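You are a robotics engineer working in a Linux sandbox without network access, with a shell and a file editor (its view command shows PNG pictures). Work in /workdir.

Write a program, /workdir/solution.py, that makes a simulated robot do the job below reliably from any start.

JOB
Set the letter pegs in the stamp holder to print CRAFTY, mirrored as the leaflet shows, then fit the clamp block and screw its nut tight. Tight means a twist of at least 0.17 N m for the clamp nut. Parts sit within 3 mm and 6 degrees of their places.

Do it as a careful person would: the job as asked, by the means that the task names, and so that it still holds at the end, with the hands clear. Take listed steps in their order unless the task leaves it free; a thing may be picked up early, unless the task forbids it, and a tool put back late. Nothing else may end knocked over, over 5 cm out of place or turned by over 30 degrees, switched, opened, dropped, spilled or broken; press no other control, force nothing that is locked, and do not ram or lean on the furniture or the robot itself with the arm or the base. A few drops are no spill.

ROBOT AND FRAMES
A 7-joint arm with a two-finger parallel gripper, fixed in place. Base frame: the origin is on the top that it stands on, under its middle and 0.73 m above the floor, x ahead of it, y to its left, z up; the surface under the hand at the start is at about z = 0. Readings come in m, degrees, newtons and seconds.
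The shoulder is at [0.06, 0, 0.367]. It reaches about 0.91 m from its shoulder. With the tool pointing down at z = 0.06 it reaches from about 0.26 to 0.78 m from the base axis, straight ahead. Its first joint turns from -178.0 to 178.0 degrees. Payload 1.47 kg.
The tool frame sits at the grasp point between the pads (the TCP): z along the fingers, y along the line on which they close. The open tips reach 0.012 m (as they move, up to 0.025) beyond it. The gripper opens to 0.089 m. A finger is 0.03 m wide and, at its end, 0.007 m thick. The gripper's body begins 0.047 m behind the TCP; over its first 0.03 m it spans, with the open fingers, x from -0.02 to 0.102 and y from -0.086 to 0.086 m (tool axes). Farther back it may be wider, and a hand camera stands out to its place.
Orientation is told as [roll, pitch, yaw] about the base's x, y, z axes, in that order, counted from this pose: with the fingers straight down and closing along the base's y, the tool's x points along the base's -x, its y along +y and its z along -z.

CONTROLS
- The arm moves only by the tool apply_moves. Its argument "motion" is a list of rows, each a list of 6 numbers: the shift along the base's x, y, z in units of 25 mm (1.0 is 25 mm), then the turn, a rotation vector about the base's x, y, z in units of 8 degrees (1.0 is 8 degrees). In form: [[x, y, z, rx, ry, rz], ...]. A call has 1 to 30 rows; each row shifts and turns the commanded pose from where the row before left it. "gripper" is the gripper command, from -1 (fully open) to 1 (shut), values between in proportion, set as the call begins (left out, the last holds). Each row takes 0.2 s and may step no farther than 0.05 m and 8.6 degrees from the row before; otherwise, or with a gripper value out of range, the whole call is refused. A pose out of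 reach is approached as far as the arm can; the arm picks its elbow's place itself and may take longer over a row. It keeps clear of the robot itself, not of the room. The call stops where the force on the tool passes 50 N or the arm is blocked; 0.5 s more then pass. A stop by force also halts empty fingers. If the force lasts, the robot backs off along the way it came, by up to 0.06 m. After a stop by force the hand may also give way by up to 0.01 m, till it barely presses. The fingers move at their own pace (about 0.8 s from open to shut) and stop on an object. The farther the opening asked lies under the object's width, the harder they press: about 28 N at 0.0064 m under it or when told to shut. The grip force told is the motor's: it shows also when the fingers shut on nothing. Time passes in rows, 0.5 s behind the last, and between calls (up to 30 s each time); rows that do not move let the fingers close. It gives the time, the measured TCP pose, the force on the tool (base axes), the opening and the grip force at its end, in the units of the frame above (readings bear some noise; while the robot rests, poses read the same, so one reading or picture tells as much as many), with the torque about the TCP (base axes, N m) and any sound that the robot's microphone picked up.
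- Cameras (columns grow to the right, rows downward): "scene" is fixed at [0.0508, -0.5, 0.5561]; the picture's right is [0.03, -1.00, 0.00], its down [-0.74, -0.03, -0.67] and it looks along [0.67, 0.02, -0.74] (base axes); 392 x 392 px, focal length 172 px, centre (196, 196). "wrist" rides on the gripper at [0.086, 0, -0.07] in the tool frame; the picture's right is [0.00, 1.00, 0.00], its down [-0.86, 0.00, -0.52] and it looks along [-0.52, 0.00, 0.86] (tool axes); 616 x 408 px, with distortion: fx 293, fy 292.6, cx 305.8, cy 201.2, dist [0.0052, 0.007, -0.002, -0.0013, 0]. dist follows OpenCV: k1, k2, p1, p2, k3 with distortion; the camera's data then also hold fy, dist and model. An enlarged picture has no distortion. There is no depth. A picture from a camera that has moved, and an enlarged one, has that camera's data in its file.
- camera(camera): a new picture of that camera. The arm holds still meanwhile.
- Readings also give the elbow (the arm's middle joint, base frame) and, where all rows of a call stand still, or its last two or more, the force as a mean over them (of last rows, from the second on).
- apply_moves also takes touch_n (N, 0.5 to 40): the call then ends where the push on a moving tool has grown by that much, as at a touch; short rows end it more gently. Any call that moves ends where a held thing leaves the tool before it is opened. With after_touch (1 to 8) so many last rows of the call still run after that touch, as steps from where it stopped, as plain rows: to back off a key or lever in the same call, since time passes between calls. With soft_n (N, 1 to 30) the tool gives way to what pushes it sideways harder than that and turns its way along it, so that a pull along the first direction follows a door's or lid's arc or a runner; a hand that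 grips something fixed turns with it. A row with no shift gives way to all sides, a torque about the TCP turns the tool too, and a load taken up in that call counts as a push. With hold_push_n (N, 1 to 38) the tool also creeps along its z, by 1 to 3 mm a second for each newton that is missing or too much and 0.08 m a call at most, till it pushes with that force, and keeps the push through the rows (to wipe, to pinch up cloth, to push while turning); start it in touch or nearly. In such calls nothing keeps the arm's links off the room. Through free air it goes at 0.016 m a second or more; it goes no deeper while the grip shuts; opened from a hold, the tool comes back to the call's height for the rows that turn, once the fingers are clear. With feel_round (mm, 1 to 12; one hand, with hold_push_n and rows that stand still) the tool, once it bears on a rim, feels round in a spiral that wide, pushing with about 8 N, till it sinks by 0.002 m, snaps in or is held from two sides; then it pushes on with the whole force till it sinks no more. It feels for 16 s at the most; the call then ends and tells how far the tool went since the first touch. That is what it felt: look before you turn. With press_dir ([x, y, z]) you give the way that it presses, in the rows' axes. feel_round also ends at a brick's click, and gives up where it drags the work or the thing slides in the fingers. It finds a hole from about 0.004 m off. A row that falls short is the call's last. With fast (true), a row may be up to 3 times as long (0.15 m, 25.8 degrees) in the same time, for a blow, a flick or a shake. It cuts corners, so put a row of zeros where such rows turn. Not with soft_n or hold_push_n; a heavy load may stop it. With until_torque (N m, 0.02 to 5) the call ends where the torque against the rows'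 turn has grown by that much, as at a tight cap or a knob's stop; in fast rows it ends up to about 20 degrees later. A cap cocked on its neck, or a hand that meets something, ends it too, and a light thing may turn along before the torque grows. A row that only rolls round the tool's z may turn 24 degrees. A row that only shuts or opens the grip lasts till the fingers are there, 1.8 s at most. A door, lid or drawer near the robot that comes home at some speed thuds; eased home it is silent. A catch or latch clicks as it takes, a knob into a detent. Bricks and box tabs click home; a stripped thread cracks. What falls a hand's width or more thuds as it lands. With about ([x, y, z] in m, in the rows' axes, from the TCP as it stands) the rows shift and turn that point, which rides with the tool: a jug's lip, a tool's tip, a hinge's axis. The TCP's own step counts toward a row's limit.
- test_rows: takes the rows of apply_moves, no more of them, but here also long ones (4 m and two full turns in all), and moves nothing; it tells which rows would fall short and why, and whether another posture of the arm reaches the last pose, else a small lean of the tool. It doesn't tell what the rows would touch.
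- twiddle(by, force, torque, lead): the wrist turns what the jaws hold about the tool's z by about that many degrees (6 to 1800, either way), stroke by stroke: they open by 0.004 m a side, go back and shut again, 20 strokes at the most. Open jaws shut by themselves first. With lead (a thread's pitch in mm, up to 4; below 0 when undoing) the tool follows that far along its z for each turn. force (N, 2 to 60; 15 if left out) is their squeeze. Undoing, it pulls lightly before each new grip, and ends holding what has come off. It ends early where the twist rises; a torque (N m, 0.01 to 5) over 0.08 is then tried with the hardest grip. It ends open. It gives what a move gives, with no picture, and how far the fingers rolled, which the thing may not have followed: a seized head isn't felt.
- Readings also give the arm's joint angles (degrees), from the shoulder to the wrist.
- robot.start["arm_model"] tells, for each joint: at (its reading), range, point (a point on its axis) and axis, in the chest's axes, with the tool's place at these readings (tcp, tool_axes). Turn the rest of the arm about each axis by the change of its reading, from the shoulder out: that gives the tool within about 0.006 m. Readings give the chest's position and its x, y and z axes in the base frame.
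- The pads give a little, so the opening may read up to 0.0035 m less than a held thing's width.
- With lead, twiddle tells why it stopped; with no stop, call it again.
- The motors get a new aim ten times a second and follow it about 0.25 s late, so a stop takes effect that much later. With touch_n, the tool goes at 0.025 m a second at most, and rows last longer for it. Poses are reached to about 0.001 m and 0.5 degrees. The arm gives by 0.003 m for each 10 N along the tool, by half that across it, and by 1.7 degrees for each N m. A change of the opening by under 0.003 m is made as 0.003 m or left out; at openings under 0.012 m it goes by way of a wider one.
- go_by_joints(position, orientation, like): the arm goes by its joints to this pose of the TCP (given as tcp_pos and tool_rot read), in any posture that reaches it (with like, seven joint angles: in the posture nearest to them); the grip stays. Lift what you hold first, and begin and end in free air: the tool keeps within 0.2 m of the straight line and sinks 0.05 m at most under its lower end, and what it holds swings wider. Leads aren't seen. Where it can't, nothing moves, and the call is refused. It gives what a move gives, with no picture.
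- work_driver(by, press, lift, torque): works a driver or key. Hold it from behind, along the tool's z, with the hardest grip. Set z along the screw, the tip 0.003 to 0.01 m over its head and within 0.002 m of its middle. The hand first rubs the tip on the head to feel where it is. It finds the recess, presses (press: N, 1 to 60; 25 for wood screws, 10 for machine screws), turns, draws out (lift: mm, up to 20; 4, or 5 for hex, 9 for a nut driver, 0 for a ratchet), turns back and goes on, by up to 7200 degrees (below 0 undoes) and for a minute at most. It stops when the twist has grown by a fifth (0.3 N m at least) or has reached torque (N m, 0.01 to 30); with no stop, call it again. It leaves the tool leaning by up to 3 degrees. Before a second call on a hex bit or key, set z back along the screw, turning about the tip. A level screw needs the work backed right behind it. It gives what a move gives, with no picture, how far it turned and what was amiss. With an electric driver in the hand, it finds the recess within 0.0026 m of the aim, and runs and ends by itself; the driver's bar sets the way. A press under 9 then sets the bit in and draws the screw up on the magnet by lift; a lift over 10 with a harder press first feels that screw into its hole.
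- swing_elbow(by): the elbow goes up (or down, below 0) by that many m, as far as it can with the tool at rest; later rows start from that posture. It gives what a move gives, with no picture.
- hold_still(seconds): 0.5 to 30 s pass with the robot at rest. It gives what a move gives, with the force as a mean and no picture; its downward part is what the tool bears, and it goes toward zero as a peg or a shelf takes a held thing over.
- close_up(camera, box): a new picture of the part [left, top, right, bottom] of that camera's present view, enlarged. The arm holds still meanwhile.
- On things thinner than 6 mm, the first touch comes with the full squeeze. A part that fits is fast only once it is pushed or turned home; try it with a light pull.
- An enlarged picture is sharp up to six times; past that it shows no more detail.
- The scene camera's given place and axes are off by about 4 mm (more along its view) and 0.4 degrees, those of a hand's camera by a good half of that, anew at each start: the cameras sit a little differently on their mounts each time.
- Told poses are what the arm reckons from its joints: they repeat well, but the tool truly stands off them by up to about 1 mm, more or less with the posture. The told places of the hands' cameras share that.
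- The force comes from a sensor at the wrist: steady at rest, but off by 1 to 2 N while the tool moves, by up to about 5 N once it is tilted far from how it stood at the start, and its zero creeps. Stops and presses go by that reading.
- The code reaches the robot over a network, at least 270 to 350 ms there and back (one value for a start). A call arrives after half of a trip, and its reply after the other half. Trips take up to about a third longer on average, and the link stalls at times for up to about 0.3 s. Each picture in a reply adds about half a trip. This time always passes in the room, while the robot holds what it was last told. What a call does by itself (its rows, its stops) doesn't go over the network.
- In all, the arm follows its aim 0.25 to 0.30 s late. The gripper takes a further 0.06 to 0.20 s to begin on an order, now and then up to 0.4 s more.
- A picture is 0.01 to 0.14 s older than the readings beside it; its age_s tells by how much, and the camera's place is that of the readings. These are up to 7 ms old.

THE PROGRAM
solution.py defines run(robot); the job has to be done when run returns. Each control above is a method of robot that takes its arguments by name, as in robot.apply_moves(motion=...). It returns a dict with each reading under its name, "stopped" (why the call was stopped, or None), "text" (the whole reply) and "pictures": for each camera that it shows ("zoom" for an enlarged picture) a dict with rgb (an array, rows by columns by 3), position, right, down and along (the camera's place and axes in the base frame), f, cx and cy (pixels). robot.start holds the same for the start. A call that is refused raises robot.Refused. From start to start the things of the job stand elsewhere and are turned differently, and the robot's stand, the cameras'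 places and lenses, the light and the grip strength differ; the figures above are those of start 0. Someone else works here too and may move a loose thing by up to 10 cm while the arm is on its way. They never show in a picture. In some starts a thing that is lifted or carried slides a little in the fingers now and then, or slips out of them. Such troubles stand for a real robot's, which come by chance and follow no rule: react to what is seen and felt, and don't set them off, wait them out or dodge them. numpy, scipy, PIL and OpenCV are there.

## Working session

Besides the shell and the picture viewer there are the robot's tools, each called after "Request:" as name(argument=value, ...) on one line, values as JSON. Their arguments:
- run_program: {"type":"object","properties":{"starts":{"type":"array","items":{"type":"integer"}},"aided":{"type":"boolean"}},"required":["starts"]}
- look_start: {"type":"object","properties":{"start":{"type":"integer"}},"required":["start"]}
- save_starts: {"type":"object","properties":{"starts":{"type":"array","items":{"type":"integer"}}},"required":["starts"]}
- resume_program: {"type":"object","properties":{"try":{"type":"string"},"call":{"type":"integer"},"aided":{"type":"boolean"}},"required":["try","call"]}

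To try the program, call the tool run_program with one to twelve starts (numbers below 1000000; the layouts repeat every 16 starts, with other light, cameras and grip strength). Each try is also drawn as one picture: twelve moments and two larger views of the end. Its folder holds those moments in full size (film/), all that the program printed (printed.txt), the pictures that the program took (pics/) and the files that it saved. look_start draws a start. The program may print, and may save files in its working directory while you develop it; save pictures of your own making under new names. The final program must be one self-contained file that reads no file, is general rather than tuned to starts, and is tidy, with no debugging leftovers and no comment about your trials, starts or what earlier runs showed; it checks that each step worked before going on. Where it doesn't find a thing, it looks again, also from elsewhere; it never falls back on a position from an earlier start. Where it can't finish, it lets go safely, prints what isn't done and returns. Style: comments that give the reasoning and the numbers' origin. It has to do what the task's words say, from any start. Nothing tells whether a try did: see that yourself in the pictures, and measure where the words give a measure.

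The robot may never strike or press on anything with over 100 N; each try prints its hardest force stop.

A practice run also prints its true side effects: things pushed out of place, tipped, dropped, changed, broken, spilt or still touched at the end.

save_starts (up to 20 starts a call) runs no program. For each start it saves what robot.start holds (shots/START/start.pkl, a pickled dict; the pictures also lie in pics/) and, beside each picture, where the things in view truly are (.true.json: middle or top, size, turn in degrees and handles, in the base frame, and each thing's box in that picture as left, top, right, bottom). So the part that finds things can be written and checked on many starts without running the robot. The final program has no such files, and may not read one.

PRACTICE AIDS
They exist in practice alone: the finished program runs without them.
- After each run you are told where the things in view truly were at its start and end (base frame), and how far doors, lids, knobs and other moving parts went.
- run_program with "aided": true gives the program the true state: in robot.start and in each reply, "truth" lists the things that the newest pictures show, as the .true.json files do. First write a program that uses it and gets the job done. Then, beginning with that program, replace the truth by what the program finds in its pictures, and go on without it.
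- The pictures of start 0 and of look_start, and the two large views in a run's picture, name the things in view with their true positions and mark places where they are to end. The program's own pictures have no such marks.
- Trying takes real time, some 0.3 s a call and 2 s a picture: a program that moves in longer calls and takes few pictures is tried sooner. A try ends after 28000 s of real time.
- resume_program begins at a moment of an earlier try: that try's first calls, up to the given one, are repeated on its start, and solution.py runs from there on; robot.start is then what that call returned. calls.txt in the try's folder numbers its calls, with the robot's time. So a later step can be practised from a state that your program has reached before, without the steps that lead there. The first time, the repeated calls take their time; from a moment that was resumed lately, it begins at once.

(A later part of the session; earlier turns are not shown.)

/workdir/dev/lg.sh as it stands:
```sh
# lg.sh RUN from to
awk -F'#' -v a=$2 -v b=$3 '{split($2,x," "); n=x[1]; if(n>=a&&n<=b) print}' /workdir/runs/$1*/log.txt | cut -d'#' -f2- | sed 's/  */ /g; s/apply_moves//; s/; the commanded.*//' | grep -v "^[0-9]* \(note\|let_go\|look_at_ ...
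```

```bash
cd /workdir; cat src/70_job.py; sh dev/lg.sh 050 1 80
```

```text
# ---------------------------------------------------------------- the job

NUT_PITCH = 1.0         # mm a turn, as on any M6 stud
# N m, one for each run of two turns; the nut needs about six turns. 0.25 is half as
# much again as is asked for, and the lower ones are for a grip that slips before that.
NUT_TORQUES = (0.25,) * 6 + (0.22, 0.22, 0.2, 0.2, 0.185, 0.185)
# The stud stands 11 mm above the block; a nut that is 3 mm lower than that has slipped over its tip.
ON_STUD = 0.008
# The stud's chamfer guides a hole from about 1 mm off, so these places cover an error of 3 mm.
TAPS = np.vstack([circle(0.0013, count=6), circle(0.0025, count=12)])


class Fitter(Handler):
    """Puts the parts into the holder one by one."""

    def __init__(self, robot):
        super().__init__(robot)
        self.doubtful = False       # something went wrong, and seated parts may have been jolted
        self.spares_due = []        # the spare pegs that have not been checked since

    def line_up(self, kind, offset=0.0):
        """Brings the held part over its seat, by a picture that shows both; gives
        the tool's pose with the part seated, but for the offset along the channel."""
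        arm, bench = self.arm, self.bench

        def seated(spin):
            return bench.seat(kind) @ flat_pose(offset, 0, 0, spin) @ np.linalg.inv(self.hold)

        spins = np.arange(0, 360, 10 if kind.is_round else 360)
        # The nut may be turned any way; the wrist is kept mid-range for the strokes that follow.
        good, last_joint = self.reachable([seated(spin) for spin in spins])
        spins = spins[np.argsort(np.abs(last_joint) + 1000 * ~good)][:6]
        index = self.go_to_first([self.above(seated(spin), self.balls()) for spin in spins],
                                 [[seated(spin)] for spin in spins])
        if index is None:
            raise Trouble(f"the arm cannot bring {kind.name} to the holder")
        shot, is_clear = self.look_at_hold(0.06)
        if not is_clear:
            raise Trouble(f"{kind.name} is not seen clearly in the fingers")
        blinds = [(arm.tool @ self.hold, kind.half + 0.001), *bench.part_boxes()]
        bench.holder = follow_holder(self.develop(shot, blinds), bench.holder)
        tool = seated(spins[index])
        if not fits_still(kind, within(self.hold, tip_reach(arm.opening) * UP), angle(tool[:3, 2], -UP)):
            raise Trouble(f"{kind.name} has slid too far in the fingers")
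        arm.move(self.above(tool, self.balls()))
        return tool

    def lower(self, tool, touch, step=0.045):
        """Goes down toward the pose and 2 mm past it; gives the height still missing."""
        self.arm.move(shifted(tool, -0.002 * UP), step, touch_n=touch)
        self.check_grip()
        return self.arm.tool[2, 3] - tool[2, 3]

    def feel_in(self, tool):
        """With a peg on a rail, feels round till it slips past; gives the height still missing."""
        self.arm.follow([], hold_push_n=6, feel_round=3)
        self.check_grip()
        return self.arm.tool[2, 3] - tool[2, 3]

    def slip_over_stud(self, kind, touch, limit):
        """Lowers the held part till it is less than the limit too high. If it lands on
        the stud's tip, it is lifted and set down lightly at places round about: dragging
        it over the tip would jolt the holder, in which the pegs are still loose."""
        arm, tool = self.arm, self.line_up(kind)
        hanging = arm.force[2]
        if self.lower(tool, touch) < limit:
            return
        for place in TAPS:
            arm.ease_off()
            arm.shift(0.003 * UP, step=0.001)
            # A nut that has caught the thread brings the holder's 2 N along, and must not be lifted any farther.
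            if arm.force[2] < hanging - 1:
                arm.shift(-0.003 * UP, step=0.001)
                return
            arm.move(shifted(tool, (*place, arm.tool[2, 3] - tool[2, 3])))
            if self.lower(shifted(tool, (*place, 0)), touch, step=0.0015) < limit:
                return
        raise Trouble(f"{kind.name} does not go over the stud")

    def fit_peg(self, kind):
        """Down 5 mm beside its place, then along the channel till it meets its neighbour."""
        tool = self.line_up(kind, 0.005)
        # The rails' friction takes a few newtons, so a touch counts from 9 N on.
        # A peg that lands on a rail is left up to 12 mm too high.
        too_high = self.lower(tool, touch=9)
        if too_high > 0.015 or (too_high > 0.005 and self.feel_in(tool) > 0.005):
            raise Trouble(f"{kind.name} does not go down between the rails")
        self.arm.ease_off()
        for _ in range(3):
            # Rubbing on a rail can pass for the touch, so it counts only near the seat.
            missing = within(self.bench.seat(kind), (self.arm.tool @ self.hold)[:3, 3])[0]
            if missing > 0.0008:
                self.arm.shift(-(missing + 0.004) * self.bench.holder[:3, 0], step=0.001, touch_n=4)
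        self.let_go()

    def fit_block(self, kind):
        self.slip_over_stud(kind, touch=9, limit=0.003)
        self.arm.ease_off()
        self.let_go()

    def fit_nut(self, kind):
        self.slip_over_stud(kind, touch=4, limit=ON_STUD)
        self.bench.parts[kind], self.held = self.arm.tool @ self.hold, None
        self.tighten()

    def round_nut(self, axes):
        """The tool's pose over the nut, at the height that the nut has when it is down."""
        height = (self.bench.seat(NUT) @ np.linalg.inv(fitting_holds(NUT)[0]))[2, 3]
        return pose((*self.bench.parts[NUT][:2, 3], height), swing(axes[:, 2], -UP) @ axes)

    def tighten(self):
        """Runs the nut down, till the torque has been met twice. The pads are long
        enough to hold it all the way from one height, to which they go back for each run."""
        arm, width, times_met = self.arm, 2 * NUT.half[0], 0
        for torque in NUT_TORQUES:
            arm.open_to(width + 2 * FINGER_ROOM)
            arm.move(self.round_nut(arm.tool[:3, :3]), touch_n=5)
            arm.open_to(0)
            if not grips(arm.opening, width):
                del self.bench.parts[NUT]
                raise Trouble(f"{NUT.name} is not between the fingers")
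            times_met += "rose to the torque" in str(arm.twiddle(by=720, lead=NUT_PITCH, torque=torque)["stopped"])
            if times_met == 2:
                self.bench.parts[NUT] = self.bench.seat(NUT)
                arm.open_to(width + 2 * FINGER_ROOM)
                return self.lift()
        raise Trouble(f"{NUT.name} does not come tight")

    def tighten_again(self):
        """A nut that sits on the thread can't be lifted off; the fingers go back round it."""
        tools = np.array([self.round_nut(turn(UP, spin) @ FINGERS_DOWN) for spin in range(0, 360, 15)])
        good, last_joint = self.reachable(tools)
        tools = tools[np.argsort(np.abs(last_joint) + 1000 * ~good)[:6]]
        if self.go_to_first([self.above(tool, self.balls()) for tool in tools], tools[:, None]) is None:
            raise Trouble(f"the fingers cannot get round {NUT.name}")
        self.tighten()

    def is_seated(self, kind, shot):
        """Whether the shot shows the part in its place. Of the 3 mm and 6 degrees
        that the job allows, 0.7 mm and 2 degrees are kept for the picture's error.
        The stud hides the dark holes, so the block and the nut score lower here than elsewhere."""
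        bench = self.bench
        seat = bench.seat(kind)
        sighting = sight_seated(self.develop(shot, bench.part_boxes(kind) + bench.holder_boxes()), kind, seat)
        if sighting.score < SURE - 0.12:
            return False
        bench.parts[kind] = frame = sighting.frame_like(seat)
        return gap(frame, seat) < 0.0023 and np.linalg.norm(turn_between(seat, frame)) < 4

    def seated_parts(self):
        """Looks at the whole row from above, and if in doubt from a second side."""
        bench, seated = self.bench, set()
        middle, spins = carry(bench.holder, (0, 0, 0.05)), np.arange(0, 360, 30)
        for pitches in ((15, 5, 25), (-5, -15, 35)):
            tools = view_poses(middle, 0.2, heading(bench.holder[:3, 0]) + spins, pitches)
            costs = np.add.outer((0, 10, 20), 60 * np.abs(np.cos(np.radians(spins)))).ravel()
            if len(seated) < len(self.fitted) and self.go_to_view(tools, costs):
                shot = self.shot_of(middle, 0.065)
                bench.holder = follow_holder(self.develop(shot, bench.part_boxes()), bench.holder)
                seated |= {kind for kind in self.fitted if kind not in seated and self.is_seated(kind, shot)}
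        return seated

    def slide_of(self, kind):
        """How far a part stands from its seat toward the open end."""
        return within(self.bench.seat(kind), self.bench.parts[kind][:3, 3])[0]

    def push_row_home(self):
        """Pushes the pegs back to the end wall. The shut fingers, 14 mm thick, go down to 3 mm
        over the block, midway between the last peg, at x = 0.02, and the nut's rim, at 0.0475."""
        arm, holder = self.arm, self.bench.holder
        arm.open_to(0)
        tools = np.array([holder @ pose((0.035, 0, FLOOR + 0.023 + tip_reach(0)), turn(UP, spin) @ FINGERS_DOWN)
                          for spin in (90, -90)])
        index = self.go_to_first([self.above(tool, self.balls()) for tool in tools], tools[:, None])
        if index is not None and arm.move(tools[index], touch_n=3):
            arm.shift(-0.01 * holder[:3, 0], step=0.001, touch_n=3)
            arm.move(tools[index])
        self.lift()

    def review(self):
        """Checks the whole row. From the first part that is out of place on, the parts count as loose again."""
        seated = self.seated_parts()
        # The block leaves the pegs 3 mm of play, which is all that the job allows; a jolt may use it up.
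        if BLOCK in seated and max(map(self.slide_of, PEGS)) > 0.0015:
            self.push_row_home()
            seated = self.seated_parts()
        self.fitted = list(itertools.takewhile(seated.__contains__, self.fitted))

    def confirm(self, kind):
        """Checks the part just fitted, and the whole row before the block and after the nut."""
        bench = self.bench
        self.fitted.append(kind)
        is_seated = kind is not NUT and self.is_seated(kind, self.shot_of(bench.seat(kind)[:3, 3], 0.05))
        if is_seated and kind in PEGS:
            # A peg that seems to lie beyond its seat has pushed the holder along within its cleats.
            bench.holder = bench.holder @ pose((0.7 * min(self.slide_of(kind), 0), 0, 0))
        if not is_seated or kind is PEGS[-1]:
            self.review()
        if kind not in self.fitted:
            raise Trouble(f"{ORDER[len(self.fitted)].name} is not in its place")

    def next_step(self):
        """Does what is due: finds what is lost, clears the holder of what is out
        of place, or brings the next part."""
        bench = self.bench
        for kind in ORDER:
            if kind not in bench.parts:
                self.search(kind, self.arm.tool[:3, 3])
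        doubtful, self.doubtful = self.doubtful, False
        if doubtful and self.fitted and not self.strays():
            self.review()
        due, strays = ORDER[len(self.fitted)], self.strays()
        # The stray on top, or else the one nearest to the open end, is in nobody's way.
        kind = max(strays or [due], key=lambda each: within(bench.holder, bench.parts[each][:3, 3]) @ (1, 0, 10))
        x, y, z = within(bench.seat(NUT), bench.parts[NUT][:3, 3])
        if np.hypot(x, y) < 0.003 and z < ON_STUD + 0.002 and bench.parts[NUT][2, 2] > 0.95:
            if due is not NUT:
                raise Hopeless(f"{due.name} is out of place, with the nut already on")
            self.tighten_again()
            return self.confirm(NUT)
        self.pick_or_neighbour(kind, doubtful)
        if strays or self.held is not due or self.use != FITTING:
            self.doubtful = bool(strays)
            return self.set_down()
        {BLOCK: self.fit_block, NUT: self.fit_nut}.get(kind, self.fit_peg)(kind)
        self.confirm(kind)

    def strays(self):
        return [kind for kind in ORDER if kind not in self.fitted and self.bench.is_on_holder(kind)]

    def tend_spare(self):
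        """A part that fell may have hit a spare peg. One that is no longer within 4 cm and
        25 degrees of how it stood (the job allows 5 and 30) is brought a step nearer to that."""
        kind = self.spares_due[0]
        home = self.bench.seat(kind)
        self.search(kind, self.bench.parts.get(kind, home)[:3, 3])
        frame = self.bench.parts[kind]
        if gap(frame, home) < 0.04:
            may_stay = np.linalg.norm(turn_between(frame, home)) < 25
        else:
            # A blow would not carry it that far upright: unless this hand did, someone else wants it there.
            may_stay = frame[2, 2] > 0.9 and not self.bench.spots_tried[kind]
        if may_stay:
            self.spares_due.remove(kind)
        else:
            self.pick(kind, False)
            self.set_down()

    def attempt(self, remedy):
        try:
            remedy()
        except (Trouble, self.arm.robot.Refused) as trouble:
            print(f"While freeing the hand: {trouble}.")

    def recover(self):
        """Leaves the hand empty and clear of everything."""
        self.arm.follow([])     # fingers that have lost their part need a moment to shut
        for remedy in (self.check_grip, self.lift, self.set_down, self.leave_here):
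            if self.held:
                self.attempt(remedy)
        # No part is wider than the nut's 25 mm across the way that it is held in the holder.
        self.arm.open_to(max(self.arm.opening, 0.025 + FINGER_ROOM))
        # A peg that has fallen may be standing on top of the others.
        if self.bench:
            self.attempt(lambda: self.lift(HOVER + 2 * PEGS[0].half[2]))

    def left_to_do(self):
        return ([f"fit {kind.name}" for kind in ORDER[len(self.fitted):]]
                + [f"check {kind.name}" for kind in self.spares_due])

    def work(self):
        """Eight parts take eight steps if all goes well; the rest are for turning parts and for mishaps."""
        setbacks, is_surveyed = 0, False
        for _ in range(90):
            try:
                if not is_surveyed:
                    self.survey()
                    is_surveyed = True
                if self.fitted == ORDER:
                    self.tend_spare()
                else:
                    self.next_step()
            # A fit that has nothing to go by ends in a ValueError; that too calls for another look.
            except (Trouble, self.arm.robot.Refused, ValueError) as trouble:
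                print(f"Setback: {trouble}.")
                setbacks, self.doubtful = setbacks + 1, True
                self.spares_due = list(self.bench.homes) if is_surveyed else []
                self.recover()
            if not self.left_to_do():
                return
            # The job takes 10 to 15 minutes; one that takes five times as long is going round in circles.
            if setbacks == (25 if is_surveyed else 3) or self.arm.state["t"] > 4500:
                break
        raise Hopeless("too much has gone wrong")


def run(robot):
    fitter = Fitter(robot)
    try:
        fitter.work()
        print("The stamp is set and its nut is tight.")
    except Exception as reason:     # whatever has stopped the work, the hand must not be left in it
        fitter.recover()
        print(f"Stopped: {reason}. Not done: {', '.join(fitter.left_to_do())}.")
19 calibrate
32 = mount [ 1.9 -0.5 3.7] holder z 0.3 [ 0.5 -0.5] dyaw -0.12
32 = peg P 0.98 at [140.2 -69.3 23. ] err [ 0.9 -0.5 0. ] dyaw -0.1 tilt 0/0
32 = peg E 0.87 at [-230.9 70. 23. ] err [1. 0.3 0. ] dyaw -0.1 tilt 0/0
32 review
35 ~ seated 0.94 [100. 78. 0. 50. 40.]
35 = False [ 3.7 -0.7 0. ] err [ 1.4 -1.5 0.3] dyaw -0.1 tilt 0/0
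35 ~ seated 1.00 [100. 100. 3. 50. 44.]
35 = False [ 3.4 -0.5 0. ] err [ 1.5 -1.1 0.3] dyaw -0.1 tilt 0/0
35 ~ seated 0.94 [95. 89. 1. 50. 49.]
35 = False [ 2.7 -0.2 0. ] err [ 1.8 -0.5 0.3] dyaw -0.1 tilt 1/0
35 ~ seated 0.98 [ 97. 100. 0. 50. 54.]
35 = False [ 2.8 -0.6 0. ] err [ 1.4 -0.6 0.3] dyaw -0.1 tilt 0/0
35 ~ seated 0.85 [87. 97. 68. 50. 57.]
35 = False [ 2.5 -0.6 0. ] err [ 1.3 -0.3 0.3] dyaw -0.1 tilt 0/0
35 ~ seated 0.98 [100. 93. 0. 50. 93.]
35 = False [ 2.4 -0.5 0. ] err [ 1.3 -1.2 0.3] dyaw -0.1 tilt 0/0
35 ~ seated 0.82 [100. 100. 32. 0. 34.]
35 = True [ 0. -0.3 0. ] err [ 1.5 -0.8 0.3] dyaw -0.1 tilt 0/0
35 ~ seated 0.69 [ 73. 95. 20. 7. 100.]
35 = True [-0.6 0.1 0. ] err [ 0.8 -0.2 0.3] dyaw 142.9 tilt 0/0
38 ~ seated 0.92 [97. 80. 0. 50. 67.]
38 = False [ 3.4 -0. 0. ] err [ 1.5 -1.5 0.3] dyaw -0.0 tilt 0/0
38 ~ seated 0.98 [98. 99. 6. 50. 72.]
38 = False [ 3. -0.1 0. ] err [ 1.5 -1.1 0.3] dyaw -0.0 tilt 0/0
38 ~ seated 0.92 [100. 74. 6. 50. 79.]
38 = True [2.3 0.1 0. ] err [ 1.6 -0.4 0.3] dyaw -0.0 tilt 1/0
38 ~ seated 0.95 [96. 91. 0. 50. 84.]
38 = False [ 2.5 -0.3 0. ] err [ 1.2 -0.6 0.3] dyaw -0.0 tilt 0/0
38 ~ seated 0.88 [95. 79. 24. 50. 88.]
38 = True [ 2.1 -0.3 0. ] err [ 1.2 -0.2 0.3] dyaw -0.0 tilt 0/0
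38 ~ seated 0.93 [97. 82. 0. 50. 85.]
38 = True [ 2. -0.3 0. ] err [ 1.2 -1.1 0.3] dyaw -0.0 tilt 0/0
38 push_row_home
39 .  {'gripper': 1.0} z0.1696 w0.0000 F [0.44, -0.35, 0.3] q7 121 
43 .  {'touch_n': 3} z0.0766 w0.0000 F [-0.31, 0.95, 3.87] q7 103 stopped in row 3: touch
47 ~ seated 0.96 [99. 89. 0. 50. 69.]
47 = False [ 3.8 -0.7 0. ] err [ 1.4 -1.4 0.3] dyaw -0.2 tilt 0/0
47 ~ seated 0.99 [ 99. 100. 6. 50. 76.]
47 = False [ 3.5 -0.5 0. ] err [ 1.4 -1. 0.3] dyaw -0.2 tilt 0/0
47 ~ seated 0.95 [98. 87. 1. 50. 85.]
47 = False [ 3.1 -0.4 0. ] err [ 1.5 -0.6 0.3] dyaw -0.2 tilt 1/0
47 ~ seated 0.97 [ 94. 100. 0. 50. 94.]
47 = False [ 2.7 -0.5 0. ] err [ 1.3 -0.3 0.3] dyaw -0.2 tilt 1/0
47 ~ seated 0.82 [91. 82. 73. 50. 99.]
47 = False [ 2.2 -0.6 0. ] err [1.2 0.2 0.3] dyaw -0.2 tilt 1/0
47 ~ seated 0.96 [97. 92. 0. 50. 95.]
47 = False [ 2.5 -0.6 0. ] err [ 1.2 -0.1 0.3] dyaw -0.2 tilt 0/0
47 ~ seated 0.82 [100. 100. 34. 0. 34.]
47 = True [ 0. -0.3 0. ] err [1.4 0.4 0.3] dyaw -0.2 tilt 0/0
47 ~ seated 0.67 [ 72. 94. 17. 2. 100.]
47 = True [-0.6 0.1 0. ] err [0.7 0. 0.3] dyaw 142.8 tilt 0/0
50 ~ seated 0.92 [97. 80. 0. 50. 67.]
50 = False [ 3.3 -0.2 0. ] err [ 1.8 -1.4 0.3] dyaw -0.1 tilt 0/0
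50 ~ seated 0.98 [98. 97. 7. 50. 72.]
50 = False [ 3.1 -0.2 0. ] err [ 1.8 -1.1 0.3] dyaw -0.1 tilt 0/0
50 ~ seated 0.92 [100. 74. 5. 50. 79.]
50 = False [ 2.6 -0. 0. ] err [ 1.9 -0.6 0.3] dyaw -0.1 tilt 1/0
50 ~ seated 0.95 [95. 91. 0. 50. 85.]
50 = False [ 2.5 -0.3 0. ] err [ 1.6 -0.5 0.3] dyaw -0.1 tilt 0/0
50 ~ seated 0.87 [93. 78. 23. 50. 88.]
50 = True [ 2.2 -0.4 0. ] err [ 1.5 -0.2 0.3] dyaw -0.1 tilt 0/0
50 ~ seated 0.93 [99. 80. 0. 50. 84.]
50 = True [ 1.9 -0.3 0. ] err [1.5 0.1 0.3] dyaw -0.1 tilt 1/0
50 recover
```

```bash
cd /workdir; cat src/40_arm.py; ls runs/050_start120; sed -n 1,60p runs/050_start120/calls.txt | cut -c1-250 | tail -25
```

```text
# ---------------------------------------------------------------- the arm

SHOULDER = np.array([0.06, 0, 0.367])
FULL_OPENING = 0.0888
CAMERA = pose((0.086, 0, -0.0708),
              np.array([[0, 1, 0], [-0.855, 0, -0.5186], [-0.5186, 0, 0.855]]).T)


def tip_reach(opening):
    """How far the tips lie beyond the TCP: they ride on 55 mm links, which
    gives the 12 mm when open and the 25 mm at most of the data sheet."""
    return np.sqrt(0.055 ** 2 - (opening / 2 - 0.0089) ** 2) - 0.030


def hand_balls(opening):
    """The hand as balls (x, y, z, radius) in the tool frame. The fingers are
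    true to size; the body, whose shape is known less well, has 5 mm to spare."""
    tip, balls = tip_reach(opening), []
    for side in (-1, 1):
        pad = side * opening / 2
        balls += [(x, pad + side * 0.0035, tip - back, 0.0035)
                  for x in np.linspace(-0.0125, 0.0125, 5) for back in (0.0035, 0.010, 0.017)]
        balls += [(x, pad + side * 0.0035, tip - 0.001, 0.001) for x in (-0.0143, 0.0143)]
        balls += [(x, pad + side * 0.007, tip - back, 0.0065)
                  for x in (-0.009, 0, 0.009) for back in (0.026, 0.036)]
        balls += [(x, pad + side * 0.012, tip - 0.051, 0.013) for x in (-0.005, 0.005)]
        balls += [(0, side * (0.04 + opening / 4), -0.062, 0.024), (0, side * 0.02, -0.072, 0.026),
                  (0, side * 0.025, -0.115, 0.043), (0.087, side * 0.008, -0.080, 0.032)]
    # A boss stands 56 mm out from the body on the side away from the camera.
    balls += [(-0.046, y, z, 0.013) for y in (-0.012, 0) for z in (-0.091, -0.104, -0.117)]
    balls += [(0.05, 0, -0.10, 0.025), (0, 0, -0.16, 0.05), (0, 0, -0.2, 0.05), (0, 0, -0.247, 0.06)]
    return np.array(balls)


def finger_boxes(opening):
    """What of the hand its camera sees, in the tool frame."""
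    tip, pad = tip_reach(opening), opening / 2 + 0.001
    return [box for side in (-1, 1) for box in (
        slab((-0.016, 0.016), (side * pad, side * (pad + 0.012)), (tip - 0.05, tip)),
        slab((-0.02, 0.02), (side * pad, side * (pad + 0.04)), (-0.06, tip - 0.04)))]


class Chain:
    """The arm's kinematics, for many poses at once."""

    def __init__(self, start):
        model = start["arm_model"]
        chest = pose(start["chest position"], np.transpose(start["chest axes"]))
        self.zero = np.radians(model["at"])
        self.limits = np.radians(model["range"])
        self.points = carry(chest, model["point"])
        self.axes = unit(np.array(model["axis"]) @ chest[:3, :3].T)
        self.tool = chest @ pose(model["tcp"], np.transpose(model["tool_axes"]))

    def forward(self, joints):
        axes, shift = np.eye(3)[None], np.zeros((len(joints), 3))
        points, directions = [], []
        for k in range(7):
            points.append(axes @ self.points[k] + shift)
            directions.append(axes @ self.axes[k] + 0 * shift)
            step = Rotation.from_rotvec(np.outer(joints[:, k] - self.zero[k], self.axes[k]))
            axes = axes @ step.as_matrix()
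            shift = points[-1] - axes @ self.points[k]
        return (axes @ self.tool[:3, 3] + shift, axes @ self.tool[:3, :3],
                np.stack(points, 1), np.stack(directions, 1))

    def solve(self, tools):
        """Elbow-up joint angles, whether they reach each pose with some
        margin, and the places of the elbow and the wrist."""
        tools = np.asarray(tools)
        place, axes = tools[:, :3, 3], tools[:, :3, :3]
        joints = np.tile(np.radians([0, 30, 0, 105, 0, 45, 0.0]), (len(tools), 1))
        joints[:, 0] = np.radians(heading(place - 0.2 * axes[:, :, 2]))
        level = unit(np.cross(axes[:, :, 1] * (1, 1, 0), -UP))
        joints[:, 6] = np.radians(wrap(np.degrees(joints[:, 0]) - heading(level)))
        for count in range(24):
            at, at_axes, points, directions = self.forward(joints)
            twist = Rotation.from_matrix(axes @ at_axes.transpose(0, 2, 1)).as_rotvec()
            error = np.hstack([place - at, 0.3 * twist])
            jacobian = np.concatenate([np.cross(directions, at[:, None] - points),
                                       0.3 * directions], 2).transpose(0, 2, 1)
            # The spare freedom keeps the upper arm and the forearm little twisted.
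            wish = -joints * (0, 0, 0.3, 0, 0.1, 0, 0) * (count < 18)
            damped = jacobian @ jacobian.transpose(0, 2, 1) + 3e-4 * np.eye(6)
            pull = np.linalg.solve(damped, error[..., None] - jacobian @ wish[..., None])
            step = wish + (jacobian.transpose(0, 2, 1) @ pull)[..., 0]
            joints = joints + step / np.maximum(1, np.abs(step).max(1, keepdims=True) / 0.4)
        joints[:, 6] = np.radians(wrap(np.degrees(joints[:, 6])))
        room = np.degrees(np.minimum(joints - self.limits[:, 0], self.limits[:, 1] - joints))
        # The arm is straight at an elbow angle of about 23 degrees, and close to itself when fully folded.
        good = ((np.linalg.norm(error, axis=1) < 0.001) & (room > (8, 5, 8, 6, 8, 5, 8)).all(1)
                & (joints[:, 3] > np.radians(42)))
        return np.degrees(joints), good, points[:, 3], points[:, 5]


def polar(tool, last_joint):
    """A tool pose as radius, bearing, height, spin and tilt. Moving evenly in
    these numbers keeps the hand away from the base and turns the wrist the way
    round that its last joint allows."""
    bearing = heading(tool[:3, 3])
    axes = turn(UP, -bearing) @ tool[:3, :3]
    tilt = swing(-UP, axes[:, 2])
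    spin = -heading(tilt.T @ axes[:, 0])
    return np.r_[np.hypot(*tool[:2, 3]), bearing, tool[2, 3], last_joint + wrap(spin - last_joint),
                 Rotation.from_matrix(tilt).as_rotvec(degrees=True)]


def from_polar(numbers):
    radius, bearing, height, spin = numbers[:4]
    axes = turn(numbers[4:], 1) @ turn(UP, 180 - spin) @ FINGERS_DOWN
    return flat_pose(0, 0, 0, bearing) @ pose((radius, 0, height), axes)


def line(start, end, step=0.045):
    """Poses from start (left out) to end, one for each row."""
    twist = turn_between(start, end)
    count = int(max(1, np.ceil(gap(start, end) / step), np.ceil(np.linalg.norm(twist) / 8)))
    return [pose(start[:3, 3] + t * (end[:3, 3] - start[:3, 3]), turn(twist, t) @ start[:3, :3])
            for t in np.arange(1, count + 1) / count]


def arc(start, end):
    """Poses between two sets of polar numbers, one for each row."""
    count = 1
    while True:
        path = [from_polar(start + t * (end - start)) for t in np.linspace(0, 1, count + 1)]
        worst = max(max(gap(a, b) / 0.045, np.linalg.norm(turn_between(a, b)) / 8.3)
                    for a, b in zip(path, path[1:]))
        if worst <= 1:
            return path[1:]
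        count = max(count + 1, int(count * worst))


class Arm:
    """The robot's controls, in terms of poses."""

    def __init__(self, robot):
        self.robot = robot
        self.state = robot.start
        self.chain = Chain(robot.start)
        self.lens = robot.start["pictures"]["wrist"]

    @property
    def tool(self):
        axes = Rotation.from_euler("xyz", self.state["tool_rot"], degrees=True).as_matrix()
        return pose(self.state["tcp_pos"], axes @ FINGERS_DOWN)

    @property
    def opening(self):
        return self.state["gripper_width"]

    @property
    def force(self):
        return np.array(self.state.get("mean force", self.state["force"]))

    def rows(self, path):
        return [[*((b[:3, 3] - a[:3, 3]) / 0.025), *(turn_between(a, b) / 8)]
                for a, b in zip([self.tool] + path, path)]

    def follow(self, path, **options):
        """Runs the poses as rows; tells whether all of them ran. Two still rows
        at the end let the arm, which lags by 0.3 s, arrive."""
        rows = self.rows(path) + [[0] * 6] * 2
        for first in range(0, len(rows), 30):
            self.state = self.robot.apply_moves(motion=rows[first:first + 30], **options)
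            if self.state["stopped"] or any("out of reach" in key for key in self.state):
                return False
        return True

    def move(self, goal, step=0.045, **options):
        return self.follow(line(self.tool, goal, step), **options)

    def shift(self, shift, step=0.045, **options):
        return self.move(shifted(self.tool, shift), step, **options)

    def ease_off(self):
        """Takes the load off what the tool bears on: the arm gives by 0.3 mm a newton."""
        self.shift((0.0003 * max(self.force[2], 0) + 0.0006) * UP)

    def can_follow(self, path):
        picks = np.unique(np.linspace(0, len(path) - 1, 30).round().astype(int))
        return "would fall short" not in self.robot.test_rows(motion=self.rows([path[k] for k in picks]))

    def raise_elbow(self):
        """The controller lets the elbow drift sideways, which costs reach and
        changes the arm's small errors; this brings it back on top."""
        elbow = self.chain.solve([self.tool])[2][0]
        if elbow[2] - self.state["elbow"][2] > 0.01:
            self.state = self.robot.swing_elbow(by=float(elbow[2] - self.state["elbow"][2]) + 0.01)

    def is_twisted(self):
        """Whether the controller has let the wrist turn over, or run its last joint to its end at 175 degrees."""
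        joints = self.state["joint angles"]
        return abs(joints[4] - self.chain.solve([self.tool])[0][0, 4]) > 100 or abs(joints[6]) > 173

    def go_by_joints(self, tool):
        """Goes to the pose in the elbow-up posture that all plans here count on."""
        orientation = Rotation.from_matrix(tool[:3, :3] @ FINGERS_DOWN).as_euler("xyz", degrees=True)
        self.state = self.robot.go_by_joints(position=tool[:3, 3].tolist(), orientation=orientation.tolist(),
                                             like=self.chain.solve([tool])[0][0].tolist())

    def open_to(self, opening):
        command = float(np.clip(1 - 2 * opening / FULL_OPENING, -1, 1))
        self.state = self.robot.apply_moves(motion=[[0] * 6], gripper=command)

    def twiddle(self, **options):
        self.state = self.robot.twiddle(**options)
        return self.state

    def picture(self, camera):
        return self.robot.camera(camera=camera)["pictures"][camera]

    def enlarge(self, box):
        return self.robot.close_up(camera="wrist", box=[int(edge) for edge in box])["pictures"]["zoom"]

    def box_about(self, point, radius):
        """The part of the hand camera's view that holds a ball about the point."""
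        lens = self.lens
        x, y, depth = within(self.tool @ CAMERA, point)
        depth = max(depth, 0.03)
        size = np.array(lens["rgb"].shape[1::-1])
        # Past six times an enlargement shows no more detail.
        half = size / 2 * np.clip(2 * lens["f"] * radius / depth / size[1], 1 / 6, 1)
        middle = np.clip([lens["cx"] + lens["f"] * x / depth, lens["cy"] + lens["f"] * y / depth], half, size - half)
        return [*(middle - half), *(middle + half)]
calls.txt
film
film.png
log.txt
pics
printed.txt
solution.py
spy.pkl
36 65.1 s apply_moves
37 65.4 s close_up
38 67.9 s apply_moves
39 71.4 s apply_moves
40 73.0 s apply_moves
41 77.1 s apply_moves
42 77.5 s test_rows
43 84.3 s apply_moves
44 84.6 s close_up
45 86.3 s apply_moves
46 89.3 s apply_moves
47 90.8 s apply_moves
48 93.7 s apply_moves
49 95.2 s apply_moves
50 96.8 s apply_moves
51 97.1 s close_up
52 97.7 s test_rows
53 102.0 s apply_moves
54 103.0 s apply_moves
55 103.3 s close_up
56 105.5 s apply_moves
57 108.7 s apply_moves
58 110.2 s apply_moves
59 114.8 s apply_moves
60 115.2 s test_rows
```

```bash
cd /workdir; cat dev/x_row.py dev/x_resume.py dev/x_off.py
```

```text
# dev: resume with everything fitted; review the row once
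_tend = Fitter.tend_spare
def _once(self):
    self.review(); print('fitted', len(self.fitted), [round(self.slide_of(k) * 1e3, 1) for k in PEGS])
Fitter.tend_spare = _once
# dev: for resume_program, the first N parts count as fitted
_N = int('NNN')
_cal = Scout.calibrate
def _cal2(self):
    _cal(self); self.fitted = ORDER[:_N]
    for k in self.fitted: self.bench.parts[k] = self.bench.seat(k)
Scout.calibrate = _cal2
_run2 = run
def run(robot):
    robot.start.setdefault('pictures', {})['wrist'] = robot.camera(camera='wrist')['pictures']['wrist']
    robot.start.update({k: v for k, v in robot.apply_moves(motion=[[0] * 6], gripper=0).items() if k != 'pictures'})
    _run2(robot)
# dev: spoil the line-up to test the feeling
_lu = Fitter.line_up
_OFF = dict(zip(ORDER, [(0,1.5),(0,-2.0),(0,2.5),(0,-3.0),(0,1.8),(0,-1.5),(1.5,-1.8),(-1.8,1.5)]))
def _lu2(self, kind, offset=0.0):
    tool = _lu(self, kind, offset); d = _OFF.pop(kind, (0, 0))
    tool = shifted(tool, self.bench.holder[:3, :2] @ d / 1000)
    self.arm.move(self.above(tool, self.balls())); return tool
Fitter.line_up = _lu2
```

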